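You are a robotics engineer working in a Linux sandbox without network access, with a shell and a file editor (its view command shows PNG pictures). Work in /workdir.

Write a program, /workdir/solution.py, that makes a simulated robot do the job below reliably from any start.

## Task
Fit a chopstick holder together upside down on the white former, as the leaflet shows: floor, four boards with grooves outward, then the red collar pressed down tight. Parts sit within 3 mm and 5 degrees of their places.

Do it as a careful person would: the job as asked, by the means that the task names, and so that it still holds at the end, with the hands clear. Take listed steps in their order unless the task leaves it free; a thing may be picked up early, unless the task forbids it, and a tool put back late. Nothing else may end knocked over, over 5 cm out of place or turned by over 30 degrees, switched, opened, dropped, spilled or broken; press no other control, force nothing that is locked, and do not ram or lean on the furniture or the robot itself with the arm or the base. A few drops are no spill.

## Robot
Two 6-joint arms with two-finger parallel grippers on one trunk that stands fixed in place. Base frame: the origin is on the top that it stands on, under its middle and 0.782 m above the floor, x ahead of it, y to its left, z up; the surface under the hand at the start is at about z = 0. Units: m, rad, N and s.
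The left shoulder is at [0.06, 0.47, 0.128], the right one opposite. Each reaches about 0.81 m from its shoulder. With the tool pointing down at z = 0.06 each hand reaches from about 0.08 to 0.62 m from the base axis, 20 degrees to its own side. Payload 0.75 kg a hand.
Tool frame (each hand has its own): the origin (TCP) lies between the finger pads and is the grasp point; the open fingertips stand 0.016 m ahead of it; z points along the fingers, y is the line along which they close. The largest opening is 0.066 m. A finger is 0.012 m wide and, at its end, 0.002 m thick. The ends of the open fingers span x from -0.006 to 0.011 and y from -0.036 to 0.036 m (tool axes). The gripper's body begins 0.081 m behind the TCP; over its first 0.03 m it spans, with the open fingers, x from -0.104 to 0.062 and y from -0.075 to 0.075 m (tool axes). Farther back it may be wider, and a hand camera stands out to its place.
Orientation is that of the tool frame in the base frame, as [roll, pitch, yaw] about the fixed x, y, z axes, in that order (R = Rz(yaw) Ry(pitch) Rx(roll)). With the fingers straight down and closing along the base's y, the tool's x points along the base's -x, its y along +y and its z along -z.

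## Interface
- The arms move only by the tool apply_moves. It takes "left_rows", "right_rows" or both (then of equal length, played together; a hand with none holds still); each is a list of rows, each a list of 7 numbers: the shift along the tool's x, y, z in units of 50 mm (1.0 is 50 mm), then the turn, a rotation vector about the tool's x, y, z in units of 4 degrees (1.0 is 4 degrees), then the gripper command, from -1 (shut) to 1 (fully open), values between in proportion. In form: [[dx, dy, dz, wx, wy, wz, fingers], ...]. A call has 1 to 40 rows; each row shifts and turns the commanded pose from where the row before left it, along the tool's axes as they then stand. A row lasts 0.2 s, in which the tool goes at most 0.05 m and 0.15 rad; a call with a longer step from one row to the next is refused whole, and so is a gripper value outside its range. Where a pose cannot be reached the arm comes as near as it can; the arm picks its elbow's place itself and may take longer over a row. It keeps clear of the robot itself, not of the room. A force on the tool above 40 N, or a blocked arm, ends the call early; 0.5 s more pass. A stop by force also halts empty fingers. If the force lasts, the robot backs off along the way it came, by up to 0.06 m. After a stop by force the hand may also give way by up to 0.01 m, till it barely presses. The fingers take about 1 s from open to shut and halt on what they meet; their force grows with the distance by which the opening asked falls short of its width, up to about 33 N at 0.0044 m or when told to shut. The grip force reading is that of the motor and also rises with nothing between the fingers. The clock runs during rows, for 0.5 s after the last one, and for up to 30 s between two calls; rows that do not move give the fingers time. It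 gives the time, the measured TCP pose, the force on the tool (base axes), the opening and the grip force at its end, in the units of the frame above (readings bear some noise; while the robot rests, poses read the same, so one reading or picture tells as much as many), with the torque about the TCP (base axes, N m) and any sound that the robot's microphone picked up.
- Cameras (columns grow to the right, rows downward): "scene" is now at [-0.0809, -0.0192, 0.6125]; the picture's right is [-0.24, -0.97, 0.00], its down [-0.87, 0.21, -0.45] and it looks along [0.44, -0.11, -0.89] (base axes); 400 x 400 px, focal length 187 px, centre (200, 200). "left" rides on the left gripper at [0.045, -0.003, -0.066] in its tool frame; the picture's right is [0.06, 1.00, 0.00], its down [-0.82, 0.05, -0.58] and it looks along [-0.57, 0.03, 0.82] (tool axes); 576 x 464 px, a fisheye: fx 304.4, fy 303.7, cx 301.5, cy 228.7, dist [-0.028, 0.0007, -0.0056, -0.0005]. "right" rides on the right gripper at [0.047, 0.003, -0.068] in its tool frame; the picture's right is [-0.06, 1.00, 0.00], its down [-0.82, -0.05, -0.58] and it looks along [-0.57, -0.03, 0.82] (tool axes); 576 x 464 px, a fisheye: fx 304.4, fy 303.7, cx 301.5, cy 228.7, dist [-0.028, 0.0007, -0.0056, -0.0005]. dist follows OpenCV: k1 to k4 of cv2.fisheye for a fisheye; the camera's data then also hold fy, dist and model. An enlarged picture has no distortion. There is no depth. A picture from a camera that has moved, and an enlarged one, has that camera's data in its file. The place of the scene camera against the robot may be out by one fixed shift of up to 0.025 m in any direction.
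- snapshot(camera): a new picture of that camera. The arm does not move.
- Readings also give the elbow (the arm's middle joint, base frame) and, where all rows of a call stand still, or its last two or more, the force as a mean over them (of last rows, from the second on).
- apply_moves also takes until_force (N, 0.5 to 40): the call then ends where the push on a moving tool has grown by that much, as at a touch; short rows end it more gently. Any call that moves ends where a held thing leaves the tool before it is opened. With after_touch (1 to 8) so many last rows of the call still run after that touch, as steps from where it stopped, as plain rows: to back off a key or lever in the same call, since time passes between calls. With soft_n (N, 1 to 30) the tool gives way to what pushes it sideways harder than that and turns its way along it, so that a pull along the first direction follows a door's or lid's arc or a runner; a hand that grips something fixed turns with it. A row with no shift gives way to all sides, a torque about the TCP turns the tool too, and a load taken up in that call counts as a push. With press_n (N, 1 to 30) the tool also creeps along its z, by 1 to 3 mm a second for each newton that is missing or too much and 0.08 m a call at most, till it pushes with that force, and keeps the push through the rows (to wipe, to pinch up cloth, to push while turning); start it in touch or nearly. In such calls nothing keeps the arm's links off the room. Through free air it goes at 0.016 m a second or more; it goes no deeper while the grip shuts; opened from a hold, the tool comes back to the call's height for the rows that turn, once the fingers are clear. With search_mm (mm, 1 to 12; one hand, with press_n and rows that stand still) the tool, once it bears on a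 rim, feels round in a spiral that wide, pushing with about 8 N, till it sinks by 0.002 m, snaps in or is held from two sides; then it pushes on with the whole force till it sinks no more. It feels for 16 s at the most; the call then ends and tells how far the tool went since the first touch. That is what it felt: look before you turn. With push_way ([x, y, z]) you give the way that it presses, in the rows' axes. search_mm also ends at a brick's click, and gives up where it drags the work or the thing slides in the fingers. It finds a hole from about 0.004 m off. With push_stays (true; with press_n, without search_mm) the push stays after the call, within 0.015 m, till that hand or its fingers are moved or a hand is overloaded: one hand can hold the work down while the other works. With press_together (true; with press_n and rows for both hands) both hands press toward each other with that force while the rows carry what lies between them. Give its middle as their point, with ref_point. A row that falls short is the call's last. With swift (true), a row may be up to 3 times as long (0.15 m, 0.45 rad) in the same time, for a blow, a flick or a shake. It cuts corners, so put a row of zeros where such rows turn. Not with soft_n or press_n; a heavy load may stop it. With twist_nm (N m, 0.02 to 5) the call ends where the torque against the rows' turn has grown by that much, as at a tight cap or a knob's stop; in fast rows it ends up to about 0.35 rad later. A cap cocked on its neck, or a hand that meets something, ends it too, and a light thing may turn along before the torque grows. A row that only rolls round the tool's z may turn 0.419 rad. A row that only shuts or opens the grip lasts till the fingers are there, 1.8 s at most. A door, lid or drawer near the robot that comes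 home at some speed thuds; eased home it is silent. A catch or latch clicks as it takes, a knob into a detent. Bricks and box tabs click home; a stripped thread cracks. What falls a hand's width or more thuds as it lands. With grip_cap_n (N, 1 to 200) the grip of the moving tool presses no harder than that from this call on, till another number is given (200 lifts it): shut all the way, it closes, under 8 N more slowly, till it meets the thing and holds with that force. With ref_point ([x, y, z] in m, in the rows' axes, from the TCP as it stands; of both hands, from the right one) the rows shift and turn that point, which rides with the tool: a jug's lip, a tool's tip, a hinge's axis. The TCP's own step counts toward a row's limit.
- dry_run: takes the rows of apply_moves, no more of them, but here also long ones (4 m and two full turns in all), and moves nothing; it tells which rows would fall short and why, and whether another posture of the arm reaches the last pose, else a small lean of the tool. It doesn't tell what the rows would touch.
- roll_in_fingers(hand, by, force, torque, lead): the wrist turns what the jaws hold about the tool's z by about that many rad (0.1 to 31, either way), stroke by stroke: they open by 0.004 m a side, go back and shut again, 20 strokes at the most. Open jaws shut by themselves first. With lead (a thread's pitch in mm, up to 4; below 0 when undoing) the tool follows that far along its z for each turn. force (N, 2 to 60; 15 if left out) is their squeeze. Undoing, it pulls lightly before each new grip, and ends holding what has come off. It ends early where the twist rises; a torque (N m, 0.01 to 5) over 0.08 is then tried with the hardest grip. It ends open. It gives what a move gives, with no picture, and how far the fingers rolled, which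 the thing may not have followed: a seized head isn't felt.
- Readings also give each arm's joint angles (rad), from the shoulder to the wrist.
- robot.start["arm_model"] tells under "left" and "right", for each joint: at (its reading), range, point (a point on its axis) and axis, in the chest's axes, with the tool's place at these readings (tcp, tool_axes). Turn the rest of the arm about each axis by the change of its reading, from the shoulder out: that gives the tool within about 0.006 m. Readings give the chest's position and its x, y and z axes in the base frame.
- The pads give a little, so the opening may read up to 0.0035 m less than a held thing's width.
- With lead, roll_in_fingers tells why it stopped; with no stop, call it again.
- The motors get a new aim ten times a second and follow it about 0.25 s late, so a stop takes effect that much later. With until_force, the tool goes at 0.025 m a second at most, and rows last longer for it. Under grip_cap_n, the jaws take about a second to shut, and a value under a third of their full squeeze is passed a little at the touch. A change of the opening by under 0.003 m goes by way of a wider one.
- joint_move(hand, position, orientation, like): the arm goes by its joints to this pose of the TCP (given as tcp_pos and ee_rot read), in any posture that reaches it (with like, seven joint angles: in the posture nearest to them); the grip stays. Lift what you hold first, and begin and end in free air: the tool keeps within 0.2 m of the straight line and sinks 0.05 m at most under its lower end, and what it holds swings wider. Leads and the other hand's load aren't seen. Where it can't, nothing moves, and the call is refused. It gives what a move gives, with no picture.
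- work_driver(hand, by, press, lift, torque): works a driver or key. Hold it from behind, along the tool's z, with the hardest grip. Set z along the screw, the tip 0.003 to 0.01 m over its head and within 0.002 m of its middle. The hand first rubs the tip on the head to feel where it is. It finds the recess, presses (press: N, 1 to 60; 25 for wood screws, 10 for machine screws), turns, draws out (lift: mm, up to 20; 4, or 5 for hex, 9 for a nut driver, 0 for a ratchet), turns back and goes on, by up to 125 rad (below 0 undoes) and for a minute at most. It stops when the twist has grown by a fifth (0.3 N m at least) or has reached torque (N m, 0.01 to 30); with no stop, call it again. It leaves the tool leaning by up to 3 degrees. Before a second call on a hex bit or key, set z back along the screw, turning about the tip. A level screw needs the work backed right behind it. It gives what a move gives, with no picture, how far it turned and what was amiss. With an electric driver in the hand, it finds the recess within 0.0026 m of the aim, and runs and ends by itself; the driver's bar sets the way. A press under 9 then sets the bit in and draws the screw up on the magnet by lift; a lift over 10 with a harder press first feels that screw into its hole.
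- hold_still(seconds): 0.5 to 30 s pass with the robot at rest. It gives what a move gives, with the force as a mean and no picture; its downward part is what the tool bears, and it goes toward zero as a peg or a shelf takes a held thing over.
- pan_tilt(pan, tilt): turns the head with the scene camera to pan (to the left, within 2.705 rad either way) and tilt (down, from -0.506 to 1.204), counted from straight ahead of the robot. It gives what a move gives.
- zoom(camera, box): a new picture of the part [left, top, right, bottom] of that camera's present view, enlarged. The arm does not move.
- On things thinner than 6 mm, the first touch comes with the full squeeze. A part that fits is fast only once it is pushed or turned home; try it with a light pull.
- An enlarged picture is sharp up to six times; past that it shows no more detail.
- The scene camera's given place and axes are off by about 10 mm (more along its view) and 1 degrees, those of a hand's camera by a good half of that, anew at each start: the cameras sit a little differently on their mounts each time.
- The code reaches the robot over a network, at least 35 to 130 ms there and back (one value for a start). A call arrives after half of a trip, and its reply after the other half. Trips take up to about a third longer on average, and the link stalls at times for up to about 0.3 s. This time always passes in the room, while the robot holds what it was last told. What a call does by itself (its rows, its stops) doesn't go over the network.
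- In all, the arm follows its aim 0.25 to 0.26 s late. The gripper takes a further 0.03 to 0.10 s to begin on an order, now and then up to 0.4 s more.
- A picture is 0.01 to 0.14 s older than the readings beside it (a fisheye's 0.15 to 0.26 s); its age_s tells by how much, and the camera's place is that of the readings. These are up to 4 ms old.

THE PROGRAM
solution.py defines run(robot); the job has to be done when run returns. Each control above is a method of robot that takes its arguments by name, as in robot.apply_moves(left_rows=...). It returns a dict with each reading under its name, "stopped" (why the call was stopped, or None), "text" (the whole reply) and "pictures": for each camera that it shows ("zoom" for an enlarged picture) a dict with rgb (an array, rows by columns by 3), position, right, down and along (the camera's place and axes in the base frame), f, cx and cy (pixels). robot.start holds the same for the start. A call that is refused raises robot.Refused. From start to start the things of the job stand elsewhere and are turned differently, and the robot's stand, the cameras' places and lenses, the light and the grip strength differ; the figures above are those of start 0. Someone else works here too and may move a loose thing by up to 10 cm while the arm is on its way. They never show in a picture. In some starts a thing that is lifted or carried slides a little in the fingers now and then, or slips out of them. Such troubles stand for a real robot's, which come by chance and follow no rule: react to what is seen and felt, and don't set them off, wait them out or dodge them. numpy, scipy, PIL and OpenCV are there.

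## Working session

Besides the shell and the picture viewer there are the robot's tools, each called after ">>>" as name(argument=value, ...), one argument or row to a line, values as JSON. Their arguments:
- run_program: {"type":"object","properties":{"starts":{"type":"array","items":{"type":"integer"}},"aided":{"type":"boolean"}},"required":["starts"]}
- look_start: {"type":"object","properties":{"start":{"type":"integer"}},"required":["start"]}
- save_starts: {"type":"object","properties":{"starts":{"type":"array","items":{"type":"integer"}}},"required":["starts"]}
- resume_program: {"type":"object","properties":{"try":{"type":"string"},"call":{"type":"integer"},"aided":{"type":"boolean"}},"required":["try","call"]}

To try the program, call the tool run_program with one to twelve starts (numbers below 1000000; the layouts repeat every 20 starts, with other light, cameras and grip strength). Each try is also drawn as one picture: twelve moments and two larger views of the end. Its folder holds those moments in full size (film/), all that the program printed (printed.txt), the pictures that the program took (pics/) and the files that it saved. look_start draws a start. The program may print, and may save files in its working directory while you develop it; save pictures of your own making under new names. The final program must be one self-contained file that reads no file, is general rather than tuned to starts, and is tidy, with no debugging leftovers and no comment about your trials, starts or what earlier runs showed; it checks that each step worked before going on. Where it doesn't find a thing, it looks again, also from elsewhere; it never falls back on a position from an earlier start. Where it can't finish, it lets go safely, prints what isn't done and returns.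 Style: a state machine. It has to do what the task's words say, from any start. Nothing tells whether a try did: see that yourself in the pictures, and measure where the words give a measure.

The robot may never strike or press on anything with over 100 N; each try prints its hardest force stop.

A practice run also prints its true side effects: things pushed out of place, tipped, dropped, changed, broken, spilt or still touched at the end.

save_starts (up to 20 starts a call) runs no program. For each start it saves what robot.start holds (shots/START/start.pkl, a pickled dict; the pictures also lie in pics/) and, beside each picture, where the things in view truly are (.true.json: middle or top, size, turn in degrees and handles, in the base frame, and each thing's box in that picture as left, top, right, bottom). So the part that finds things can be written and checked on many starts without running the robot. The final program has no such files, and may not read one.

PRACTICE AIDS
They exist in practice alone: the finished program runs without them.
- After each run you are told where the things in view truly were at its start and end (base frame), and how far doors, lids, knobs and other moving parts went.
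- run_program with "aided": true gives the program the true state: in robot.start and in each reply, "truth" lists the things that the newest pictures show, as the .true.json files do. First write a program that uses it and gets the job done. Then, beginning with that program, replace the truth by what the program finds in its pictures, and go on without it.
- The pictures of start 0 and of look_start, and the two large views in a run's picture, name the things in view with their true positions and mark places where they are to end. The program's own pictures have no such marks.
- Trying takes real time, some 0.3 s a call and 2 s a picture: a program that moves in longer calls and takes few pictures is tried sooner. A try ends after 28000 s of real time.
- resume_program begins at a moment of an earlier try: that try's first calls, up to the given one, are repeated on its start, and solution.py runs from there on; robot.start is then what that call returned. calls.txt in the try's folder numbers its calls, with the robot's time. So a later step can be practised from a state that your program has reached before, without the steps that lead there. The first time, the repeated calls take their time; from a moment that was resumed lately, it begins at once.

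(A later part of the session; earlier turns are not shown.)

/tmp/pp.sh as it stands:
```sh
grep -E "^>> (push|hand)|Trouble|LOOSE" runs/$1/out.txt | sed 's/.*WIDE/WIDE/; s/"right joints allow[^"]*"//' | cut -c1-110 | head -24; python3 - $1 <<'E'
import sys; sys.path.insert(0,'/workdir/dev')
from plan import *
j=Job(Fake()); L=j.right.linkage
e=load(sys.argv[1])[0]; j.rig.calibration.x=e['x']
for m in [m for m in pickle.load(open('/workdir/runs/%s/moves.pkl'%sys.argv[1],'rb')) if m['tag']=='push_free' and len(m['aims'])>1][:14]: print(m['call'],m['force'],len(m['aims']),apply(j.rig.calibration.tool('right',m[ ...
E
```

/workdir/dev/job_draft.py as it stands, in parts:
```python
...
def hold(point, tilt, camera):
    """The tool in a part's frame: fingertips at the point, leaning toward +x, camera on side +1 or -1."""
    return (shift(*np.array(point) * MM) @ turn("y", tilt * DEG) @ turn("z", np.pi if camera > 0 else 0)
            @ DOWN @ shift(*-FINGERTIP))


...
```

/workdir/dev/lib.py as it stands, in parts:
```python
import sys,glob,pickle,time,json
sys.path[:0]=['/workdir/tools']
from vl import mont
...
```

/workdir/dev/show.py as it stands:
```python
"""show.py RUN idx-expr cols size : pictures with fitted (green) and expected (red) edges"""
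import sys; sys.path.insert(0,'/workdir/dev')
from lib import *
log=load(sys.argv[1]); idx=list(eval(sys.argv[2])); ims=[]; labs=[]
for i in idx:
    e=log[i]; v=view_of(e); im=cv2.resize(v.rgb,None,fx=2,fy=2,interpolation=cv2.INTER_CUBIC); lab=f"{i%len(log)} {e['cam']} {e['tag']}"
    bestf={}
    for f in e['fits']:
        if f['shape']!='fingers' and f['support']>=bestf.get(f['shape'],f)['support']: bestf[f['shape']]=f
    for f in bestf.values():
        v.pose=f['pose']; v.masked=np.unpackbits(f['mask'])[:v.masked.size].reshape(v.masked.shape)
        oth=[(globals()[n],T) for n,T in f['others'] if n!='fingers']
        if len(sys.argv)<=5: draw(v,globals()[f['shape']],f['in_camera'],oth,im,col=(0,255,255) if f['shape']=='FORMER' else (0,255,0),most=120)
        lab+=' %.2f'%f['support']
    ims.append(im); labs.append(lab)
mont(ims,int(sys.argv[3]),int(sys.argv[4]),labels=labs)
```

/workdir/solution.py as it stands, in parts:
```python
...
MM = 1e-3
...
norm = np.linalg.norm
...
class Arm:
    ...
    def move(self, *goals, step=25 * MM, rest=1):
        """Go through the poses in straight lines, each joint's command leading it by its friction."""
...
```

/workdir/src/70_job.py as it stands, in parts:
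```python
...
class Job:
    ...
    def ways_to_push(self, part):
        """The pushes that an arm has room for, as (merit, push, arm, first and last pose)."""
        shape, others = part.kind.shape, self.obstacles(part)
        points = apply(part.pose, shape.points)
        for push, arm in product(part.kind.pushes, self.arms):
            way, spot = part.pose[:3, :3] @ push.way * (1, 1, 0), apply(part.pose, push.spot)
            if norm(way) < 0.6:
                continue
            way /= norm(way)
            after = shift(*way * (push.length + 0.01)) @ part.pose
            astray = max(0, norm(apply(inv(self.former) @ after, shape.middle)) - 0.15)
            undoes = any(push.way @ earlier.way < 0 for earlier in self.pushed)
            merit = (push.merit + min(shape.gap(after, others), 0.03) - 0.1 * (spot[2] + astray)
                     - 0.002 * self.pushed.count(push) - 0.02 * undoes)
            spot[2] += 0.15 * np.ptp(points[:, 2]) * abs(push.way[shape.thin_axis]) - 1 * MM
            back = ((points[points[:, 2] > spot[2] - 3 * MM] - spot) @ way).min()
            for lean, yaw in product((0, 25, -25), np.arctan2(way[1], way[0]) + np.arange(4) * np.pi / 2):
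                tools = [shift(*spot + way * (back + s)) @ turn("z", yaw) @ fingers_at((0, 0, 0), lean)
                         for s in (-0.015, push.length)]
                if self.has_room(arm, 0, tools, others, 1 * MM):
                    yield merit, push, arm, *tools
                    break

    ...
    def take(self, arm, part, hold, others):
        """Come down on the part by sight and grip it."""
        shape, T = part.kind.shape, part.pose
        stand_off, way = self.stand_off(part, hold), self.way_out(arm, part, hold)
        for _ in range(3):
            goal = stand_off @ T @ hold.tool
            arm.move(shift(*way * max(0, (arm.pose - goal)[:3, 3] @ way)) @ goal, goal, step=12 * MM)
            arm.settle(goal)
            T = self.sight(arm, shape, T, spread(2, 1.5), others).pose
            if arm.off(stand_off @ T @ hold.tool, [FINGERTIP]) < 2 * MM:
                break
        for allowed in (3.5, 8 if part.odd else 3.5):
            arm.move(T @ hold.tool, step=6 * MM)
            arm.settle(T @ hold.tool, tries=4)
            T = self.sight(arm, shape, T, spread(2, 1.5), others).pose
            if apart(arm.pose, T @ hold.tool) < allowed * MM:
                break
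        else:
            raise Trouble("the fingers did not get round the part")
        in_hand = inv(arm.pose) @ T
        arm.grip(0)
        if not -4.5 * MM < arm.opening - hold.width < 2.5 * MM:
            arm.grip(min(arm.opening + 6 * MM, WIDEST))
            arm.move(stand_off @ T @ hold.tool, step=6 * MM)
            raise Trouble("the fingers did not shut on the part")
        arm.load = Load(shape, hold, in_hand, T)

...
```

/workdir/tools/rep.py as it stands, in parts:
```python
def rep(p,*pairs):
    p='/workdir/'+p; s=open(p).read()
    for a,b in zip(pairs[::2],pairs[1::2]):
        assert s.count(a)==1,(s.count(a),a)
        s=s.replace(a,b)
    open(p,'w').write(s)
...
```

>>> run_program(
  starts=[221,223,225,226,230,233,236,237],
  aided=true,
)

```text
start 221: the program ran to its end; ended at 614 s after 387 calls; force stops 3, the hardest at 54 N; side effects: none; picture: runs/048_start221/film.png
truly, at the start (base frame, m): narrow side board middle [0.257, 0.096, 0.068], turned -89.0 degrees; narrow side board middle [0.357, -0.314, 0.068], turned -86.0 degrees; wide side board middle [0.417, 0.098, 0.068], turned -89.0 degrees; wide side board middle [0.337, 0.097, 0.068], turned -89.0 degrees; floor piece middle [0.284, 0.001, 0.028], turned -89.0 degrees; clamping collar middle [0.26, -0.42, 0.018], turned -93.0 degrees; gluing former middle [0.325, -0.15, 0.06], turned -90.0 degrees; rough wooden holder middle [0.285, 0.27, 0.032], turned -160.0 degrees; rough wooden holder middle [0.37, 0.29, 0.032], turned -162.0 degrees; parts board middle [0.333, 0.052, 0.014], turned -89.0 degrees; rough wooden holder middle [0.455, 0.315, 0.032], turned -157.0 degrees; holder leaflet middle [0.594, -0.076, 0.133], turned -86.0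 degrees; parts board middle [0.276, -0.355, 0.014], turned -86.0 degrees; rough wooden holder middle [0.58, 0.25, 0.059], turned -62.0 degrees; rough wooden holder middle [0.35, 0.44, 0.032], turned -110.0 degrees; rough wooden holder middle [0.525, -0.381, 0.059], turned -82.0 degrees
truly, at the end (base frame, m): narrow side board middle [0.257, 0.096, 0.068], turned -89.0 degrees; narrow side board middle [0.221, -0.212, 0.011], turned 95.0 degrees; wide side board middle [0.417, 0.098, 0.068], turned -89.0 degrees; wide side board middle [0.337, 0.097, 0.068], turned -89.0 degrees; floor piece middle [0.325, -0.15, 0.116], turned -90.0 degrees; clamping collar middle [0.267, -0.406, 0.018], turned -94.0 degrees; rough wooden holder middle [0.35, 0.44, 0.032], turned -110.0 degrees; rough wooden holder middle [0.285, 0.27, 0.032], turned -160.0 degrees; speed dial middle [0.339, -0.618, 0.025], turned to 90.0 degrees (shut 0.0, open 180.0); rough wooden holder middle [0.37, 0.29, 0.032], turned -162.0 degrees; angle grinder middle [0.414, -0.587, 0.034], turned -4.0 degrees; hand brush middle [0.32, 0.63, 0.039], turned -82.0 degrees; parts board middle [0.285, -0.341, 0.014], turned -87.0 degrees; rough wooden holder middle [0.455, 0.315, 0.032], turned -157.0 degrees; mounted sanding disc middle [0.535, -0.522, 0.05], turned -4.0 degrees; sanding pad middle [0.535, -0.533, 0.049], turned to -0.0 degrees (shut 0.0, open 360.0)
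truly, parts that move: grinder switch slides from 0 (shut) to 12 (open) mm: -0 at the start, -0 to -0 on the way, -0 at the end; sanding pad turns from 0 (shut) to 360 (open) degrees: -0 at the start, -0 to -0 on the way, -0 at the end; speed dial turns from 0 (shut) to 180 (open) degrees: 90 at the start, 90 to 90 on the way, 90 at the end

start 223: the program ran to its end; ended at 1081 s after 776 calls; force stops 0; side effects: none; picture: runs/048_start223/film.png
truly, at the start (base frame, m): narrow side board middle [0.213, 0.185, 0.068], turned -86.0 degrees; narrow side board middle [0.379, -0.232, 0.068], turned -83.0 degrees; wide side board middle [0.372, 0.197, 0.068], turned -86.0 degrees; wide side board middle [0.293, 0.191, 0.068], turned -86.0 degrees; floor piece middle [0.245, 0.092, 0.028], turned -86.0 degrees; clamping collar middle [0.253, -0.363, 0.018], turned 172.0 degrees; gluing former middle [0.325, -0.05, 0.06], turned -90.0 degrees; rough wooden holder middle [0.37, 0.39, 0.032], turned -162.0 degrees; rough wooden holder middle [0.285, 0.37, 0.032], turned -160.0 degrees; rough wooden holder middle [0.455, 0.415, 0.032], turned -157.0 degrees; rough wooden holder middle [0.35, 0.54, 0.032], turned -110.0 degrees; parts board middle [0.291, 0.146, 0.014], turned -86.0 degrees; rough wooden holder middle [0.58, 0.35, 0.059], turned -62.0 degrees; holder leaflet middle [0.577, 0.019, 0.133], turned -90.0 degrees; wood chip middle [0.54, 0.494, 0.004], turned 108.0 degrees; parts board middle [0.299, -0.277, 0.014], turned -83.0 degrees
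truly, at the end (base frame, m): narrow side board middle [0.325, -0.021, 0.073], turned 180.0 degrees; narrow side board middle [0.325, -0.079, 0.073], turned 0.0 degrees; wide side board middle [0.354, -0.05, 0.073], turned 90.0 degrees; wide side board middle [0.296, -0.05, 0.073], turned -90.0 degrees; floor piece middle [0.325, -0.05, 0.116], turned -90.0 degrees; clamping collar middle [0.325, -0.05, 0.071], turned -90.0 degrees; rough wooden holder middle [0.285, 0.37, 0.032], turned -160.0 degrees; speed dial middle [0.339, -0.518, 0.025], turned to 90.0 degrees (shut 0.0, open 180.0); grinder switch middle [0.448, -0.496, 0.068], slid to -0.0 (shut 0.0, open 0.012); rough wooden holder middle [0.37, 0.39, 0.032], turned -162.0 degrees; angle grinder middle [0.414, -0.487, 0.034], turned -4.0 degrees; rough wooden holder middle [0.35, 0.54, 0.032], turned -110.0 degrees; rough wooden holder middle [0.455, 0.415, 0.032], turned -157.0 degrees; sanding pad middle [0.535, -0.433, 0.049], turned to -0.0 degrees (shut 0.0, open 360.0); mounted sanding disc middle [0.535, -0.422, 0.05], turned -4.0 degrees; parts board middle [0.299, -0.277, 0.014], turned -83.0 degrees
truly, parts that move: sanding pad turns from 0 (shut) to 360 (open) degrees: -0 at the start, -0 to -0 on the way, -0 at the end; grinder switch slides from 0 (shut) to 12 (open) mm: -0 at the start, -0 to -0 on the way, -0 at the end; speed dial turns from 0 (shut) to 180 (open) degrees: 90 at the start, 90 to 90 on the way, 90 at the end

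start 225: the program ran to its end; ended at 1548 s after 976 calls; force stops 0; side effects: none; picture: runs/048_start225/film.png
truly, at the start (base frame, m): narrow side board middle [0.185, 0.161, 0.068], turned -87.0 degrees; narrow side board middle [0.347, -0.281, 0.068], turned -93.0 degrees; wide side board middle [0.345, 0.168, 0.068], turned -87.0 degrees; wide side board middle [0.265, 0.164, 0.068], turned -87.0 degrees; floor piece middle [0.214, 0.067, 0.028], turned -87.0 degrees; clamping collar middle [0.233, -0.375, 0.018], turned 58.0 degrees; gluing former middle [0.275, -0.1, 0.06], turned -90.0 degrees; holder leaflet middle [0.512, -0.011, 0.133], turned -88.0 degrees; parts board middle [0.262, 0.119, 0.014], turned -87.0 degrees; rough wooden holder middle [0.32, 0.34, 0.032], turned -162.0 degrees; rough wooden holder middle [0.235, 0.32, 0.032], turned -160.0 degrees; rough wooden holder middle [0.405, 0.365, 0.032], turned -157.0 degrees; rough wooden holder middle [0.53, 0.3, 0.059], turned -62.0 degrees; rough wooden holder middle [0.3, 0.49, 0.032], turned -110.0 degrees; parts board middle [0.261, -0.312, 0.014], turned -93.0 degrees; rough wooden holder middle [0.475, -0.331, 0.059], turned -82.0 degrees
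truly, at the end (base frame, m): narrow side board middle [0.275, -0.071, 0.073], turned 180.0 degrees; narrow side board middle [0.275, -0.129, 0.073], turned 0.0 degrees; wide side board middle [0.304, -0.1, 0.073], turned 90.0 degrees; wide side board middle [0.246, -0.1, 0.073], turned -90.0 degrees; floor piece middle [0.275, -0.1, 0.116], turned -90.0 degrees; clamping collar middle [0.275, -0.1, 0.07], turned -90.0 degrees; grinder switch middle [0.398, -0.546, 0.068], slid to -0.0 (shut 0.0, open 0.012); rough wooden holder middle [0.32, 0.34, 0.032], turned -162.0 degrees; angle grinder middle [0.364, -0.537, 0.034], turned -4.0 degrees; speed dial middle [0.289, -0.568, 0.025], turned to 90.0 degrees (shut 0.0, open 180.0); rough wooden holder middle [0.235, 0.32, 0.032], turned -160.0 degrees; rough wooden holder middle [0.3, 0.49, 0.032], turned -110.0 degrees; rough wooden holder middle [0.405, 0.365, 0.032], turned -157.0 degrees; sanding pad middle [0.485, -0.483, 0.049], turned to -0.0 degrees (shut 0.0, open 360.0); mounted sanding disc middle [0.485, -0.472, 0.05], turned -4.0 degrees; rough wooden holder middle [0.475, -0.331, 0.059], turned -82.0 degrees
truly, parts that move: grinder switch slides from 0 (shut) to 12 (open) mm: -0 at the start, -0 to -0 on the way, -0 at the end; sanding pad turns from 0 (shut) to 360 (open) degrees: -0 at the start, -0 to -0 on the way, -0 at the end; speed dial turns from 0 (shut) to 180 (open) degrees: 90 at the start, 90 to 90 on the way, 90 at the end

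start 226: the program ran to its end; ended at 1075 s after 737 calls; force stops 0; side effects: none; picture: runs/048_start226/film.png
truly, at the start (base frame, m): narrow side board middle [0.224, 0.21, 0.068], turned -92.0 degrees; narrow side board middle [0.398, -0.247, 0.068], turned -93.0 degrees; wide side board middle [0.384, 0.203, 0.068], turned -92.0 degrees; wide side board middle [0.304, 0.207, 0.068], turned -92.0 degrees; floor piece middle [0.246, 0.114, 0.028], turned -92.0 degrees; clamping collar middle [0.215, -0.359, 0.017], turned 171.0 degrees; grinder switch middle [0.448, -0.496, 0.068], slid to -0.0 (shut 0.0, open 0.012); angle grinder middle [0.414, -0.487, 0.034], turned -4.0 degrees; speed dial middle [0.339, -0.518, 0.025], turned to 90.0 degrees (shut 0.0, open 180.0); sanding pad middle [0.535, -0.432, 0.049], turned to -0.0 degrees (shut 0.0, open 360.0); mounted sanding disc middle [0.535, -0.422, 0.05], turned -4.0 degrees; rough wooden holder middle [0.285, 0.37, 0.032], turned -160.0 degrees; rough wooden holder middle [0.37, 0.39, 0.032], turned -162.0 degrees; rough wooden holder middle [0.455, 0.415, 0.032], turned -157.0 degrees; rough wooden holder middle [0.525, -0.281, 0.059], turned -82.0 degrees; rough wooden holder middle [0.35, 0.54, 0.032], turned -110.0 degrees
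truly, at the end (base frame, m): narrow side board middle [0.325, -0.021, 0.073], turned -180.0 degrees; narrow side board middle [0.325, -0.079, 0.073], turned 0.0 degrees; wide side board middle [0.354, -0.05, 0.073], turned 90.0 degrees; wide side board middle [0.296, -0.05, 0.073], turned -90.0 degrees; floor piece middle [0.325, -0.05, 0.116], turned -90.0 degrees; clamping collar middle [0.325, -0.05, 0.07], turned 90.0 degrees; rough wooden holder middle [0.285, 0.37, 0.032], turned -160.0 degrees; speed dial middle [0.339, -0.518, 0.025], turned to 90.0 degrees (shut 0.0, open 180.0); grinder switch middle [0.448, -0.496, 0.068], slid to -0.0 (shut 0.0, open 0.012); rough wooden holder middle [0.37, 0.39, 0.032], turned -162.0 degrees; angle grinder middle [0.414, -0.487, 0.034], turned -4.0 degrees; rough wooden holder middle [0.35, 0.54, 0.032], turned -110.0 degrees; rough wooden holder middle [0.455, 0.415, 0.032], turned -157.0 degrees; sanding pad middle [0.535, -0.432, 0.049], turned to -0.0 degrees (shut 0.0, open 360.0); mounted sanding disc middle [0.535, -0.422, 0.05], turned -4.0 degrees; parts board middle [0.312, -0.279, 0.014], turned -93.0 degrees
truly, parts that move: grinder switch slides from 0 (shut) to 12 (open) mm: -0 at the start, -0 to -0 on the way, -0 at the end; speed dial turns from 0 (shut) to 180 (open) degrees: 90 at the start, 90 to 90 on the way, 90 at the end; sanding pad turns from 0 (shut) to 360 (open) degrees: -0 at the start, -0 to -0 on the way, -0 at the end

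start 230: the program ran to its end; ended at 1302 s after 881 calls; force stops 0; side effects: none; picture: runs/048_start230/film.png
truly, at the start (base frame, m): narrow side board middle [0.241, 0.103, 0.068], turned -88.0 degrees; narrow side board middle [0.426, -0.333, 0.068], turned -94.0 degrees; wide side board middle [0.401, 0.109, 0.068], turned -88.0 degrees; wide side board middle [0.321, 0.106, 0.068], turned -88.0 degrees; floor piece middle [0.27, 0.009, 0.028], turned -88.0 degrees; clamping collar middle [0.285, -0.34, 0.018], turned 82.0 degrees; gluing former middle [0.325, -0.15, 0.06], turned -90.0 degrees; parts board middle [0.318, 0.061, 0.014], turned -88.0 degrees; rough wooden holder middle [0.285, 0.27, 0.032], turned -160.0 degrees; rough wooden holder middle [0.37, 0.29, 0.032], turned -162.0 degrees; rough wooden holder middle [0.455, 0.315, 0.032], turned -157.0 degrees; rough wooden holder middle [0.58, 0.25, 0.059], turned -62.0 degrees; holder leaflet middle [0.599, -0.035, 0.133], turned -93.0 degrees; parts board middle [0.339, -0.361, 0.014], turned -94.0 degrees; rough wooden holder middle [0.35, 0.44, 0.032], turned -110.0 degrees; rough wooden holder middle [0.525, -0.381, 0.059], turned -82.0 degrees
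truly, at the end (base frame, m): narrow side board middle [0.325, -0.121, 0.073], turned 180.0 degrees; narrow side board middle [0.325, -0.179, 0.073], turned 0.0 degrees; wide side board middle [0.354, -0.15, 0.073], turned 90.0 degrees; wide side board middle [0.296, -0.15, 0.073], turned -90.0 degrees; floor piece middle [0.325, -0.15, 0.116], turned -90.0 degrees; clamping collar middle [0.325, -0.15, 0.071], turned 90.0 degrees; rough wooden holder middle [0.35, 0.44, 0.032], turned -110.0 degrees; grinder switch middle [0.448, -0.596, 0.068], slid to -0.0 (shut 0.0, open 0.012); rough wooden holder middle [0.285, 0.27, 0.032], turned -160.0 degrees; speed dial middle [0.339, -0.618, 0.025], turned to 90.0 degrees (shut 0.0, open 180.0); rough wooden holder middle [0.37, 0.29, 0.032], turned -162.0 degrees; angle grinder middle [0.414, -0.587, 0.034], turned -4.0 degrees; hand brush middle [0.32, 0.63, 0.039], turned -82.0 degrees; parts board middle [0.339, -0.362, 0.014], turned -94.0 degrees; rough wooden holder middle [0.455, 0.315, 0.032], turned -157.0 degrees; mounted sanding disc middle [0.535, -0.522, 0.05], turned -4.0 degrees
truly, parts that move: grinder switch slides from 0 (shut) to 12 (open) mm: -0 at the start, -0 to -0 on the way, -0 at the end; sanding pad turns from 0 (shut) to 360 (open) degrees: -0 at the start, -0 to -0 on the way, -0 at the end; speed dial turns from 0 (shut) to 180 (open) degrees: 90 at the start, 90 to 90 on the way, 90 at the end

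start 233: the program ran to its end; ended at 1194 s after 857 calls; force stops 0; side effects: none; picture: runs/048_start233/film.png
truly, at the start (base frame, m): narrow side board middle [0.285, 0.118, 0.068], turned -95.0 degrees; narrow side board middle [0.432, -0.316, 0.068], turned -92.0 degrees; wide side board middle [0.444, 0.103, 0.068], turned -95.0 degrees; wide side board middle [0.364, 0.111, 0.068], turned -95.0 degrees; floor piece middle [0.301, 0.021, 0.028], turned -95.0 degrees; clamping collar middle [0.274, -0.418, 0.018], turned -17.0 degrees; gluing former middle [0.325, -0.15, 0.06], turned -90.0 degrees; parts board middle [0.355, 0.067, 0.014], turned -95.0 degrees; rough wooden holder middle [0.285, 0.27, 0.032], turned -160.0 degrees; rough wooden holder middle [0.37, 0.29, 0.032], turned -162.0 degrees; holder leaflet middle [0.612, -0.097, 0.133], turned -89.0 degrees; rough wooden holder middle [0.455, 0.315, 0.032], turned -157.0 degrees; rough wooden holder middle [0.58, 0.25, 0.059], turned -62.0 degrees; parts board middle [0.346, -0.347, 0.014], turned -92.0 degrees; rough wooden holder middle [0.35, 0.44, 0.032], turned -110.0 degrees; rough wooden holder middle [0.525, -0.381, 0.059], turned -82.0 degrees
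truly, at the end (base frame, m): narrow side board middle [0.325, -0.121, 0.073], turned -180.0 degrees; narrow side board middle [0.325, -0.179, 0.073], turned 0.0 degrees; wide side board middle [0.354, -0.15, 0.073], turned 90.0 degrees; wide side board middle [0.296, -0.15, 0.073], turned -90.0 degrees; floor piece middle [0.325, -0.15, 0.116], turned -90.0 degrees; clamping collar middle [0.325, -0.15, 0.071], turned 90.0 degrees; rough wooden holder middle [0.35, 0.44, 0.032], turned -110.0 degrees; grinder switch middle [0.448, -0.596, 0.068], slid to -0.0 (shut 0.0, open 0.012); rough wooden holder middle [0.285, 0.27, 0.032], turned -160.0 degrees; speed dial middle [0.339, -0.618, 0.025], turned to 90.0 degrees (shut 0.0, open 180.0); rough wooden holder middle [0.37, 0.29, 0.032], turned -162.0 degrees; angle grinder middle [0.414, -0.587, 0.034], turned -4.0 degrees; hand brush middle [0.32, 0.63, 0.039], turned -82.0 degrees; parts board middle [0.346, -0.348, 0.014], turned -92.0 degrees; rough wooden holder middle [0.455, 0.315, 0.032], turned -157.0 degrees; mounted sanding disc middle [0.535, -0.522, 0.05], turned -4.0 degrees
truly, parts that move: grinder switch slides from 0 (shut) to 12 (open) mm: -0 at the start, -0 to -0 on the way, -0 at the end; sanding pad turns from 0 (shut) to 360 (open) degrees: -0 at the start, -0 to -0 on the way, -0 at the end; speed dial turns from 0 (shut) to 180 (open) degrees: 90 at the start, 90 to 90 on the way, 90 at the end

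start 236: the program ran to its end; ended at 1604 s after 1029 calls; force stops 0; side effects: none; picture: runs/048_start236/film.png
truly, at the start (base frame, m): narrow side board middle [0.243, 0.083, 0.068], turned -88.0 degrees; narrow side board middle [0.42, -0.333, 0.068], turned -90.0 degrees; wide side board middle [0.402, 0.088, 0.068], turned -88.0 degrees; wide side board middle [0.323, 0.085, 0.068], turned -88.0 degrees; floor piece middle [0.271, -0.012, 0.028], turned -88.0 degrees; clamping collar middle [0.22, -0.373, 0.018], turned 108.0 degrees; gluing former middle [0.325, -0.15, 0.06], turned -90.0 degrees; parts board middle [0.319, 0.04, 0.014], turned -88.0 degrees; rough wooden holder middle [0.285, 0.27, 0.032], turned -160.0 degrees; rough wooden holder middle [0.37, 0.29, 0.032], turned -162.0 degrees; holder leaflet middle [0.6, -0.107, 0.133], turned -86.0 degrees; rough wooden holder middle [0.455, 0.315, 0.032], turned -157.0 degrees; rough wooden holder middle [0.58, 0.25, 0.059], turned -62.0 degrees; parts board middle [0.335, -0.368, 0.014], turned -90.0 degrees; rough wooden holder middle [0.35, 0.44, 0.032], turned -110.0 degrees; rough wooden holder middle [0.525, -0.381, 0.059], turned -82.0 degrees
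truly, at the end (base frame, m): narrow side board middle [0.324, -0.127, 0.073], turned -176.0 degrees; narrow side board middle [0.328, -0.186, 0.073], turned 4.0 degrees; wide side board middle [0.355, -0.154, 0.073], turned 94.0 degrees; wide side board middle [0.297, -0.158, 0.073], turned -86.0 degrees; floor piece middle [0.326, -0.156, 0.116], turned 94.0 degrees; clamping collar middle [0.326, -0.156, 0.07], turned 94.0 degrees; rough wooden holder middle [0.35, 0.44, 0.032], turned -110.0 degrees; grinder switch middle [0.448, -0.596, 0.068], slid to -0.0 (shut 0.0, open 0.012); rough wooden holder middle [0.285, 0.27, 0.032], turned -160.0 degrees; speed dial middle [0.339, -0.618, 0.025], turned to 90.0 degrees (shut 0.0, open 180.0); rough wooden holder middle [0.37, 0.29, 0.032], turned -162.0 degrees; angle grinder middle [0.414, -0.587, 0.034], turned -4.0 degrees; hand brush middle [0.32, 0.63, 0.039], turned -82.0 degrees; parts board middle [0.336, -0.368, 0.014], turned -90.0 degrees; rough wooden holder middle [0.455, 0.315, 0.032], turned -157.0 degrees; mounted sanding disc middle [0.535, -0.522, 0.05], turned -4.0 degrees
truly, parts that move: grinder switch slides from 0 (shut) to 12 (open) mm: -0 at the start, -0 to -0 on the way, -0 at the end; sanding pad turns from 0 (shut) to 360 (open) degrees: -0 at the start, -0 to -0 on the way, -0 at the end; speed dial turns from 0 (shut) to 180 (open) degrees: 90 at the start, 90 to 90 on the way, 90 at the end

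start 237: the program ran to its end; ended at 1194 s after 796 calls; force stops 0; side effects: none; picture: runs/048_start237/film.png
truly, at the start (base frame, m): narrow side board middle [0.303, 0.099, 0.068], turned -86.0 degrees; narrow side board middle [0.402, -0.343, 0.068], turned -93.0 degrees; wide side board middle [0.463, 0.109, 0.068], turned -86.0 degrees; wide side board middle [0.383, 0.104, 0.068], turned -86.0 degrees; floor piece middle [0.334, 0.006, 0.028], turned -86.0 degrees; clamping collar middle [0.222, -0.385, 0.018], turned 121.0 degrees; rough wooden holder middle [0.285, 0.27, 0.032], turned -160.0 degrees; gluing former middle [0.325, -0.15, 0.06], turned -90.0 degrees; rough wooden holder middle [0.37, 0.29, 0.032], turned -162.0 degrees; parts board middle [0.381, 0.059, 0.014], turned -86.0 degrees; rough wooden holder middle [0.455, 0.315, 0.032], turned -157.0 degrees; rough wooden holder middle [0.58, 0.25, 0.059], turned -62.0 degrees; parts board middle [0.316, -0.374, 0.014], turned -93.0 degrees; rough wooden holder middle [0.35, 0.44, 0.032], turned -110.0 degrees; holder leaflet middle [0.623, -0.06, 0.133], turned -90.0 degrees; rough wooden holder middle [0.525, -0.381, 0.059], turned -82.0 degrees
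truly, at the end (base frame, m): narrow side board middle [0.325, -0.121, 0.073], turned 180.0 degrees; narrow side board middle [0.325, -0.179, 0.073], turned 0.0 degrees; wide side board middle [0.354, -0.15, 0.073], turned 90.0 degrees; wide side board middle [0.296, -0.15, 0.073], turned -90.0 degrees; floor piece middle [0.325, -0.15, 0.116], turned -90.0 degrees; clamping collar middle [0.325, -0.15, 0.071], turned 90.0 degrees; rough wooden holder middle [0.35, 0.44, 0.032], turned -110.0 degrees; grinder switch middle [0.448, -0.596, 0.068], slid to -0.0 (shut 0.0, open 0.012); speed dial middle [0.339, -0.618, 0.025], turned to 90.0 degrees (shut 0.0, open 180.0); rough wooden holder middle [0.285, 0.27, 0.032], turned -160.0 degrees; rough wooden holder middle [0.37, 0.29, 0.032], turned -162.0 degrees; angle grinder middle [0.414, -0.587, 0.034], turned -4.0 degrees; hand brush middle [0.32, 0.63, 0.039], turned -82.0 degrees; parts board middle [0.316, -0.374, 0.014], turned -93.0 degrees; rough wooden holder middle [0.455, 0.315, 0.032], turned -157.0 degrees; mounted sanding disc middle [0.535, -0.522, 0.05], turned -4.0 degrees
truly, parts that move: grinder switch slides from 0 (shut) to 12 (open) mm: -0 at the start, -0 to -0 on the way, -0 at the end; sanding pad turns from 0 (shut) to 360 (open) degrees: -0 at the start, -0 to -0 on the way, -0 at the end; speed dial turns from 0 (shut) to 180 (open) degrees: 90 at the start, 90 to 90 on the way, 90 at the end
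```

```bash
cd /workdir; for s in 221 223 225 226 230 233 236 237; do echo "== $s inj $(grep -c INJECT runs/048_start$s/out.txt)"; grep -E "Trouble|Not in|fitted" runs/048_start$s/out.txt | grep -v injected | cut -c1-130; done; grep -E "INJECT|LOOSE|  ! |Trouble" runs/048_start221/out.txt | sed 's/"right joints allow[^"]*"//' | python3 -c "
import sys,re
for l in sys.stdin:
    if 'LOOSE' in l: print('  LOOSE',re.findall(r'\([^()]*True\)',l))
    else: print(l[:120].rstrip())"
```

```text
== 221 inj 1
Trouble in PLACE_BOARD: the part has slipped out of the right hand
Trouble in PICK: stopped in row 2 (right hand): the force on the tool passed its limit at 50 N (the readings are from after the st
Trouble in PUSH_FREE: the right narrow board could not be gripped and was pushed aside
Trouble in PICK: stopped in row 2 (right hand): the force on the tool passed its limit at 54 N (the readings are from after the st
Trouble in PUSH_FREE: the right narrow board could not be gripped and was pushed aside
Trouble in PICK: stopped in row 2 (right hand): the force on the tool passed its limit at 41 N (the readings are from after the st
Trouble in PUSH_FREE: the right narrow board could not be gripped and was pushed aside
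Not in place: right narrow board, left narrow board, near wide board, far wide board, collar.
== 223 inj 5
Trouble in PICK: the part has slipped out of the right hand
Trouble in PLACE_BOARD: the part has slipped out of the right hand
Trouble in HAND_OVER: the part has slipped out of the left hand
Trouble in PICK: the part has slipped out of the right hand
Trouble in PICK: the part has slipped out of the right hand
The holder is fitted together.
== 225 inj 5
Trouble in PLACE_FLOOR: the part has slipped out of the right hand
Trouble in PLACE_BOARD: the part has slipped out of the right hand
Trouble in PICK: the part has slipped out of the left hand
Trouble in PICK: the part is not where it was
Trouble in HAND_OVER: the part has slipped out of the left hand
Trouble in PICK: the part has slipped out of the right hand
The holder is fitted together.
== 226 inj 3
Trouble in PLACE_FLOOR: the part has slipped out of the right hand
Trouble in HAND_OVER: the part has slipped out of the left hand
Trouble in PLACE_COLLAR: the part has slipped out of the right hand
The holder is fitted together.
== 230 inj 4
Trouble in PLACE_FLOOR: the part has slipped out of the right hand
Trouble in PLACE_BOARD: the part has slipped out of the right hand
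Trouble in PLACE_BOARD: the part has slipped out of the right hand
Trouble in HAND_OVER: the part has slipped out of the left hand
Trouble in PICK: the part is not where it was
The holder is fitted together.
== 233 inj 5
Trouble in PLACE_FLOOR: the part has slipped out of the right hand
Trouble in PICK: the fingers did not get round the part
Trouble in PICK: the part has slipped out of the right hand
Trouble in HAND_OVER: the part has slipped out of the left hand
Trouble in HAND_OVER: the part has slipped out of the left hand
Trouble in PICK: the part has slipped out of the right hand
The holder is fitted together.
== 236 inj 6
Trouble in PLACE_FLOOR: the part has slipped out of the right hand
Trouble in PICK: the fingers did not shut on the part
Trouble in PLACE_BOARD: the part has slipped out of the right hand
Trouble in HAND_OVER: the part has slipped out of the left hand
Trouble in PLACE_BOARD: the part has slipped out of the right hand
Trouble in PUSH_FREE: the far wide board could not be gripped and was pushed aside
Trouble in PLACE_BOARD: the part has slipped out of the right hand
Trouble in PLACE_COLLAR: the part has slipped out of the right hand
The holder is fitted together.
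== 237 inj 3
Trouble in PICK: the part has slipped out of the right hand
Trouble in PLACE_BOARD: the part has slipped out of the right hand
Trouble in PLACE_BOARD: the part has slipped out of the right hand
The holder is fitted together.
  LOOSE []
INJECT right narrow board place_board right [344.5 -244.3 49.5 | -2.4 -6.3 -145.0] call 105 pic 41
    ! call 108 right at [345.5 -232.4 193.5 | -62.8 166.6 -7.2] []
Trouble in PLACE_BOARD: the part has slipped out of the right hand
  LOOSE ["('NARROW', '[329.8 -217.9 15.3 | 27.4 -89.0 -17.1]', True)"]
    ! call 152 right at [246.0 -227.8 41.8 | -6.6 162.7 43.2] [, 'stops so far: 1, the hardest at 50 N', 'stopped in row
Trouble in PICK: stopped in row 2 (right hand): the force on the tool passed its limit at 50 N (the readings are from af
  LOOSE ["('NARROW', '[336.4 -210.3 24.0 | 34.6 -89.3 -24.9]', True)"]
Trouble in PUSH_FREE: the right narrow board could not be gripped and was pushed aside
  LOOSE ["('NARROW', '[334.1 -207.8 21.4 | 25.1 -90.7 -15.9]', True)"]
    ! call 245 right at [252.7 -220.8 39.4 | 9.6 -167.6 -38.1] [, 'stops so far: 2, the hardest at 54 N', 'stopped in ro
Trouble in PICK: stopped in row 2 (right hand): the force on the tool passed its limit at 54 N (the readings are from af
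  LOOSE ["('NARROW', '[335.8 -207.4 21.6 | 25.2 -90.7 -16.0]', True)"]
Trouble in PUSH_FREE: the right narrow board could not be gripped and was pushed aside
  LOOSE ["('NARROW', '[288.8 -210.8 29.4 | 1.5 -104.8 1.9]', True)"]
    ! call 341 right at [187.2 -210.6 27.0 | -6.4 138.2 1.0] [, 'stops so far: 3, the hardest at 54 N', 'stopped in row
Trouble in PICK: stopped in row 2 (right hand): the force on the tool passed its limit at 41 N (the readings are from af
  LOOSE ["('NARROW', '[288.6 -210.7 29.7 | 1.5 -104.8 1.9]', True)"]
Trouble in PUSH_FREE: the right narrow board could not be gripped and was pushed aside
```

```bash
cd /workdir; grep -n "" runs/048_start221/out.txt | sed -n '/INJECT/,$p' | grep -v "scene " | awk '/>> review/{p=0} />> survey/{p=0} />> (pick|push)/{p=1} />> recover/{p=0} p' | cut -c1-110 | grep -v Trouble; bash /tmp/pp.sh 048_start221 | tail -6
```

```text
424:>> pick right narrow board call 143 pic 62 t 209.5
425:    . pic 62 right NARROW sup 0.84 d [-1.2 -1.0 -1.6 | 0.0 1.7 1.5]
426:    ~ settle right 1.2 -> 0.4 in 2 call 149
427:    . pic 63 right NARROW sup 0.83 d [1.2 0.7 0.3 | 0.1 -0.1 -0.2]
428:    ! call 152 right at [246.0 -227.8 41.8 | -6.6 162.7 43.2] ["right joints allow a turn about the tool's
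658:>> pick right narrow board call 191 pic 88 t 282.1
659:>> push_free right narrow board call 191 pic 88 t 282.1
660:    # grip right 0.0 F 23.3 moved [-0.4 1.0 -0.4 | -0.3 0.0 -0.1] call 192
661:    ~ settle right 1.9 -> 0.6 in 1 call 195
894:>> pick right narrow board call 237 pic 114 t 355.1
895:    . pic 114 right NARROW sup 0.85 d [-2.1 -0.8 -1.4 | 0.0 1.6 1.3]
896:    ~ settle right 2.0 -> 0.5 in 1 call 242
897:    . pic 115 right NARROW sup 0.82 d [1.4 0.5 0.1 | 0.2 -0.0 -0.7]
898:    ! call 245 right at [252.7 -220.8 39.4 | 9.6 -167.6 -38.1] ["right joints allow a turn about the tool'
1129:>> pick right narrow board call 284 pic 140 t 425.2
1130:>> push_free right narrow board call 284 pic 140 t 425.2
1131:    # grip right 0.0 F 25.6 moved [0.1 1.2 -0.2 | -0.2 0.0 -0.1] call 285
1132:    ~ settle right 0.5 -> 0.5 in 0 call 287
1362:>> pick right narrow board call 326 pic 163 t 507.2
1363:    . pic 163 right NARROW sup 0.85 d [-1.5 -0.5 -1.0 | 0.1 2.0 -0.1]
1364:    ~ settle right 1.0 -> 0.2 in 2 call 332
1365:    . pic 164 right NARROW sup 0.83 d [0.3 -0.0 -0.5 | -0.1 -0.1 -0.1]
1366:    ~ settle right 5.4 -> 5.0 in 4 call 338
1367:    . pic 165 right NARROW sup 0.82 d [0.3 0.3 -0.3 | -0.0 -0.1 -0.1]
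1368:    ! call 341 right at [187.2 -210.6 27.0 | -6.4 138.2 1.0] ["right joints allow a turn about the tool's
1596:>> pick right narrow board call 377 pic 187 t 590.6
1597:>> push_free right narrow board call 377 pic 187 t 590.6
1598:    # grip right 0.0 F 25.8 moved [-0.5 0.2 -0.8 | -0.1 -0.2 -0.2] call 378
1599:    ~ settle right 3.3 -> 0.5 in 4 call 384
1601:>> finish right narrow board call 385 pic 187 t 606.9
1602:Not in place: right narrow board, left narrow board, near wide board, far wide board, collar.
1603:cpu 222 s, 187 pictures
194 [1.1, 0.4, 2.9] 14 [ 276.76 -235.46   48.72] [ 277.66 -235.18   46.62]
196 [-1.8, -3.6, 4.5] 16 [ 280.81 -192.07   28.46] [ 280.35 -198.58   27.05]
287 [0.6, 0.7, 1.0] 24 [ 355.54 -224.61   40.59] [ 354.88 -226.61   38.62]
288 [3.7, 1.2, -1.9] 22 [ 298.06 -228.72   21.46] [ 296.7  -231.58   13.99]
380 [0.7, 0.6, 2.1] 11 [ 306.85 -190.77   55.35] [ 304.29 -192.48   54.75]
385 [3.5, 2.8, -1.3] 23 [ 246.55 -189.94   37.2 ] [ 246.34 -191.55   30.44]
```

```bash
cd /workdir; python3 dev/show.py 048_start221 "[62,63,66,114,115,163,165,168]" 4 400
```

```text
(no output)
```

View /tmp/m.png

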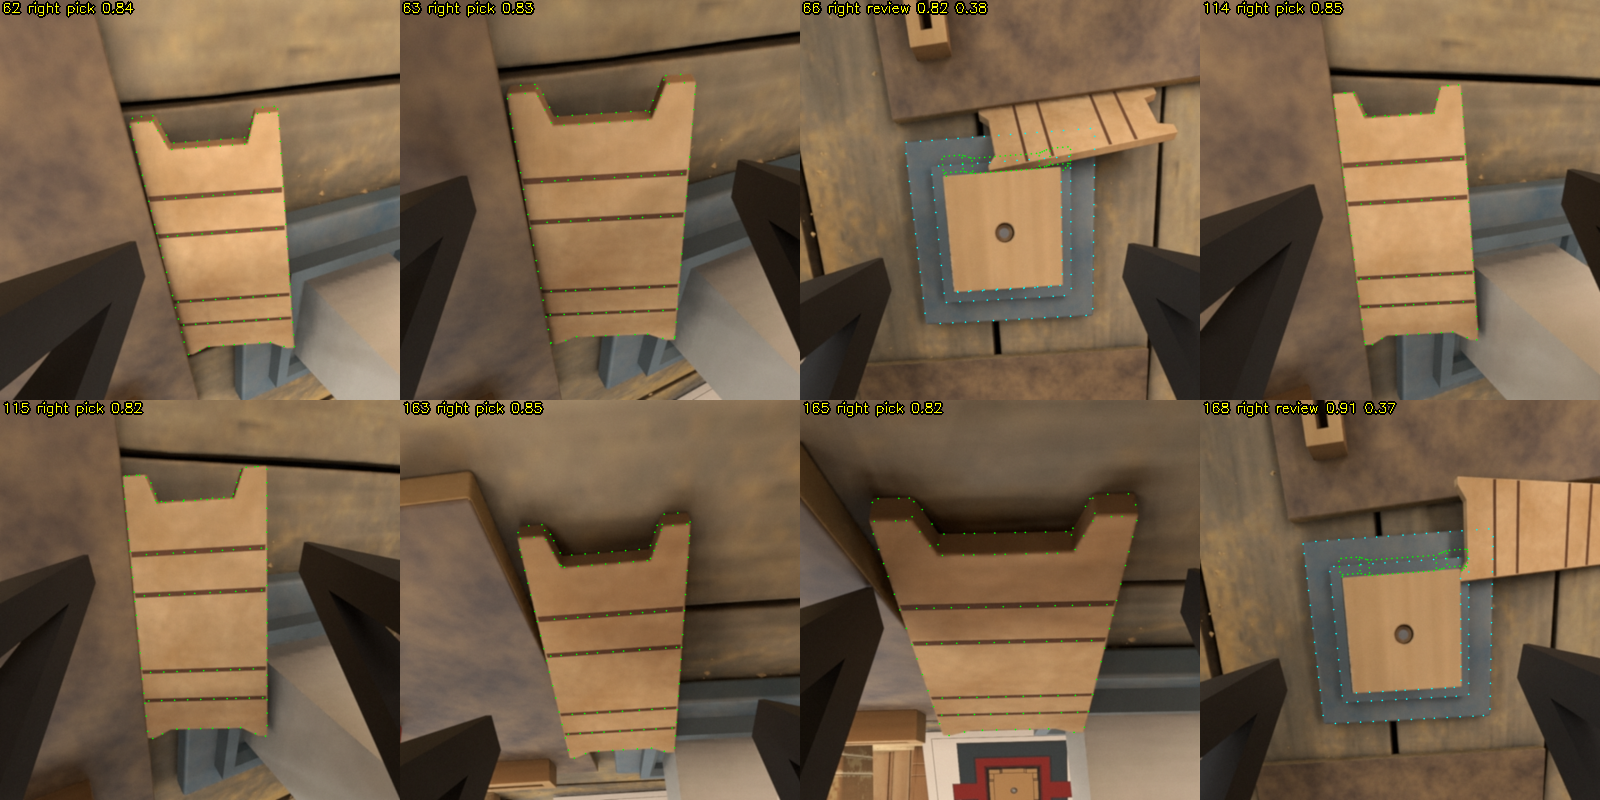

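```bash
cd /workdir; cat > /tmp/e7.py <<'E'
import sys; sys.path.insert(0,'/workdir/tools')
from rep import rep
rep('src/70_job.py','''            if norm(way) < 0.6:''','''            if norm(way) < 0.8:''',
'''            arm.move(T @ hold.tool, step=6 * MM)
            arm.settle''','''            arm.move(T @ hold.tool, step=(3 if part.odd else 6) * MM)
            arm.settle''')
E
python3 /tmp/e7.py; bash tools/build.sh; grep -nE "open\(|pickle|truth|hooks" solution.py; awk 'length>120' solution.py; diff <(cat /tmp/src_042/[0-9]*.py) solution.py; python3 -m pyflakes solution.py 2>/dev/null; grep -n "islice" solution.py
```

```text
1946 solution.py
10c10
< from functools import cache
---
> from functools import cache, cached_property
751a752,755
>     @property
>     def has_lost_load(self):
>         return self.load and self.opening < self.load.hold.width / 2
> 
786c790
<         """Play commanded poses as rows; a stop is trouble."""
---
>         """Play commanded poses as rows; a stop or a lost load is trouble."""
804a809,810
>             if self.has_lost_load:
>                 raise Trouble(f"the part has slipped out of the {self.name} hand")
958a965,973
> class Push:
>     """A push on a part, in the part's frame; its merit counts as so much room round the part afterwards."""
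>     spot: np.ndarray
>     way: np.ndarray
>     length: float
>     merit: float
> 
> 
> @dataclass(eq=False)
971a987,998
>     @cached_property
>     def pushes(self):
>         """On each side, the face first; a board's wide end at a corner, so that it swings off what it touches."""
>         shape, pushes = self.shape, []
>         for way in np.r_[np.eye(3), -np.eye(3)]:
>             spot = shape.middle - way * np.ptp(shape.points, axis=0) / 2
>             if self.is_board and way[2] > 0:
>                 pushes += [Push(spot + (0, y, 0), way, 0.045, 0.006) for y in (-0.022, 0.022)]
>             else:
>                 pushes.append(Push(spot, way, 0.025, 0.04 * abs(way[shape.thin_axis])))
>         return pushes
> 
1117c1144,1145
<         self.loose, self.stands, self.failed, self.doubted = [], [], [], []
---
>         self.loose, self.stands = [], []
>         self.failed, self.doubted, self.pushed = [], [], []
1405,1419c1433,1460
<     def ways_to_take(self, part, gap):
<         """The grips that an arm can get on the part with this gap to everything else, best first."""
<         kind, others = part.kind, self.obstacles(part)
<         poses = [part.pose @ turn("z", 2 * np.pi * k / kind.symmetry) for k in range(kind.symmetry)]
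<         poses.sort(key=lambda T: abs(wrap(yaw_of(T) + 110 * DEG)))
<         lowest = apply(part.pose, np.concatenate(kind.shape.pieces))[:, 2].min()
<         for hold, T in ((hold, T) for hold in kind.holds for T in poses):
<             tool = T @ hold.tool
<             if part.odd and apply(tool, finger_shape(0).pieces[0])[:, 2].min() < lowest - 2 * MM:
<                 continue
<             if (tool[2, 2] < -0.35 and abs(tool[2, 1]) < 0.6
<                     and self.has_room(self.rig.arms[hold.hand], hold.opening,
<                                       [shift(z=z) @ tool for z in (0, 0.015, 0.03, 0.05)], others, gap)
<                     and (hold.can_place or self.exchange(kind, hold, others))):
<                 yield hold, T
---
>     def can_take(self, part, hold, T, gap):
>         """Whether an arm can get this grip on the part, with this gap to everything else, and go on from it."""
>         kind, others, tool = part.kind, self.obstacles(part), T @ hold.tool
>         lowest = apply(T, np.concatenate(kind.shape.pieces))[:, 2].min()
>         if part.odd and apply(tool, finger_shape(0).pieces[0])[:, 2].min() < lowest - 2 * MM:
>             return False
>         return (tool[2, 2] < -0.35 and abs(tool[2, 1]) < 0.6
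>                 and self.has_room(self.rig.arms[hold.hand], hold.opening,
>                                   [shift(z=z) @ tool for z in (0, 0.015, 0.03, 0.05)], others, gap)
>                 and (hold.can_place or self.exchange(kind, hold, others)))
> 
>     def failures(self, part, hold, T):
>         """How much speaks against a grip: the failures of the same one, and those of any like it."""
>         tool, patience = T @ hold.tool, 1 if part.odd else 2
>         similar = sum(apart(tool, tried) < 0.03 and abs(tool[:3, 1] @ tried[:3, 1]) > 0.9 for tried in self.failed)
>         return sum(alike(tool, tried) for tried in self.failed) // patience, similar // patience
> 
>     def way_to_take(self, parts):
>         """The best grip that can be had on one of these parts, as (part, hold, pose), or None."""
>         def rank(way):
>             part, hold, T, gap = way
>             twist = abs(wrap(yaw_of(T) + 110 * DEG))
>             return self.failures(part, hold, T), -gap, kind.holds.index(hold), T[0, 3], twist
> 
>         kind = parts[0].kind
>         ways = [(part, hold, part.pose @ turn("z", 2 * np.pi * k / kind.symmetry), gap * MM)
>                 for part, hold, k, gap in product(parts, kind.holds, range(kind.symmetry), (-0.5, -4))]
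>         return next((way[:3] for way in sorted(ways, key=rank) if self.can_take(*way)), None)
1422c1463
<         """Pushes along the part's own axes as (merit, arm, first and last pose); tipping it is best."""
---
>         """The pushes that an arm has room for, as (merit, push, arm, first and last pose)."""
1424,1428c1465,1468
<         points, middle = apply(part.pose, shape.points), apply(part.pose, shape.middle)
<         height = max(points[:, 2].min() + 2 * MM, middle[2] + 0.15 * np.ptp(points[:, 2]) - 2 * MM)
<         for axis, side, arm in product(range(3), (1, -1), self.arms):
<             way = side * part.pose[:3, axis] * (1, 1, 0)
<             if norm(way) < 0.6:
---
>         points = apply(part.pose, shape.points)
>         for push, arm in product(part.kind.pushes, self.arms):
>             way, spot = part.pose[:3, :3] @ push.way * (1, 1, 0), apply(part.pose, push.spot)
>             if norm(way) < 0.8:
1431,1436c1471,1480
<             back = ((points[points[:, 2] > height - 3 * MM] - middle) @ way).min() - 15 * MM
<             merit = (min(shape.gap(shift(*way * 0.035) @ part.pose, others), 0.03)
<                      + 0.04 * (axis == shape.thin_axis))
<             for yaw in np.arctan2(way[1], way[0]) + np.arange(4) * np.pi / 2:
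<                 tools = [shift(*middle[:2] + way[:2] * s, height) @ turn("z", yaw) @ fingers_at((0, 0, 0), 0)
<                          for s in (back, back + 0.04)]
---
>             after = shift(*way * (push.length + 0.01)) @ part.pose
>             astray = max(0, norm(apply(inv(self.former) @ after, shape.middle)) - 0.15)
>             undoes = any(push.way @ earlier.way < 0 for earlier in self.pushed)
>             merit = (push.merit + min(shape.gap(after, others), 0.03) - 0.1 * (spot[2] + astray)
>                      - 0.002 * self.pushed.count(push) - 0.02 * undoes)
>             spot[2] += 0.15 * np.ptp(points[:, 2]) * abs(push.way[shape.thin_axis]) - 1 * MM
>             back = ((points[points[:, 2] > spot[2] - 3 * MM] - spot) @ way).min()
>             for lean, yaw in product((0, 25, -25), np.arctan2(way[1], way[0]) + np.arange(4) * np.pi / 2):
>                 tools = [shift(*spot + way * (back + s)) @ turn("z", yaw) @ fingers_at((0, 0, 0), lean)
>                          for s in (-0.015, push.length)]
1438c1482,1483
<                     yield merit, arm, *tools
---
>                     yield merit, push, arm, *tools
>                     break
1478c1523
<             arm.move(T @ hold.tool, step=6 * MM)
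---
>             arm.move(T @ hold.tool, step=(3 if part.odd else 6) * MM)
1608,1613c1653,1655
<         for gap in (-0.5 * MM, -4 * MM):
<             ways = [(part, *way) for part in parts
<                     for way in islice(self.ways_to_take(part, gap), 1 + 4 * len(self.failed))]
<             if ways:
<                 break
<         if not ways or parts[0].odd and len(self.failed) > 2:
---
>         way = self.way_to_take(parts)
>         hopeless = way and parts[0].odd and len(self.failed + self.pushed) > 1 and any(self.failures(*way))
>         if not way or hopeless and any(self.ways_to_push(parts[0])):
1615,1624c1657
< 
<         def rank(way):
<             part, hold, T = way
<             tool, patience = T @ hold.tool, 1 if part.odd else 2
<             same = sum(alike(tool, tried) for tried in self.failed)
<             similar = sum(apart(tool, tried) < 0.03 and abs(tool[:3, 1] @ tried[:3, 1]) > 0.9
<                           for tried in self.failed)
<             return same // patience, similar // patience, part.kind.holds.index(hold), T[0, 3]
< 
<         part, hold, T = min(ways, key=rank)
---
>         part, hold, T = way
1636c1669
<         self.failed, self.retries = [], 0
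---
>         self.failed, self.pushed, self.retries = [], [], 0
1643,1645c1676,1677
<         part = max(self.found(self.step.kind), key=lambda part: part.odd)
<         push = max(self.ways_to_push(part), key=lambda push: push[0], default=None)
<         if not push:
---
>         ways = list(self.ways_to_push(max(self.found(self.step.kind), key=lambda part: part.odd)))
>         if not ways:
1647c1679
<         _, arm, begin, end = push
---
>         _, push, arm, begin, end = max(ways, key=lambda way: way[0])
1648a1681
>         self.pushed.append(push)
1863c1896
<             if arm.load and arm.opening < arm.load.hold.width - 8 * MM:
---
>             if arm.has_lost_load:
11:from itertools import chain, islice, product
1342:        for view in islice(filter(None, (self.close_view(spot, way) for way in ways)), 2):
```

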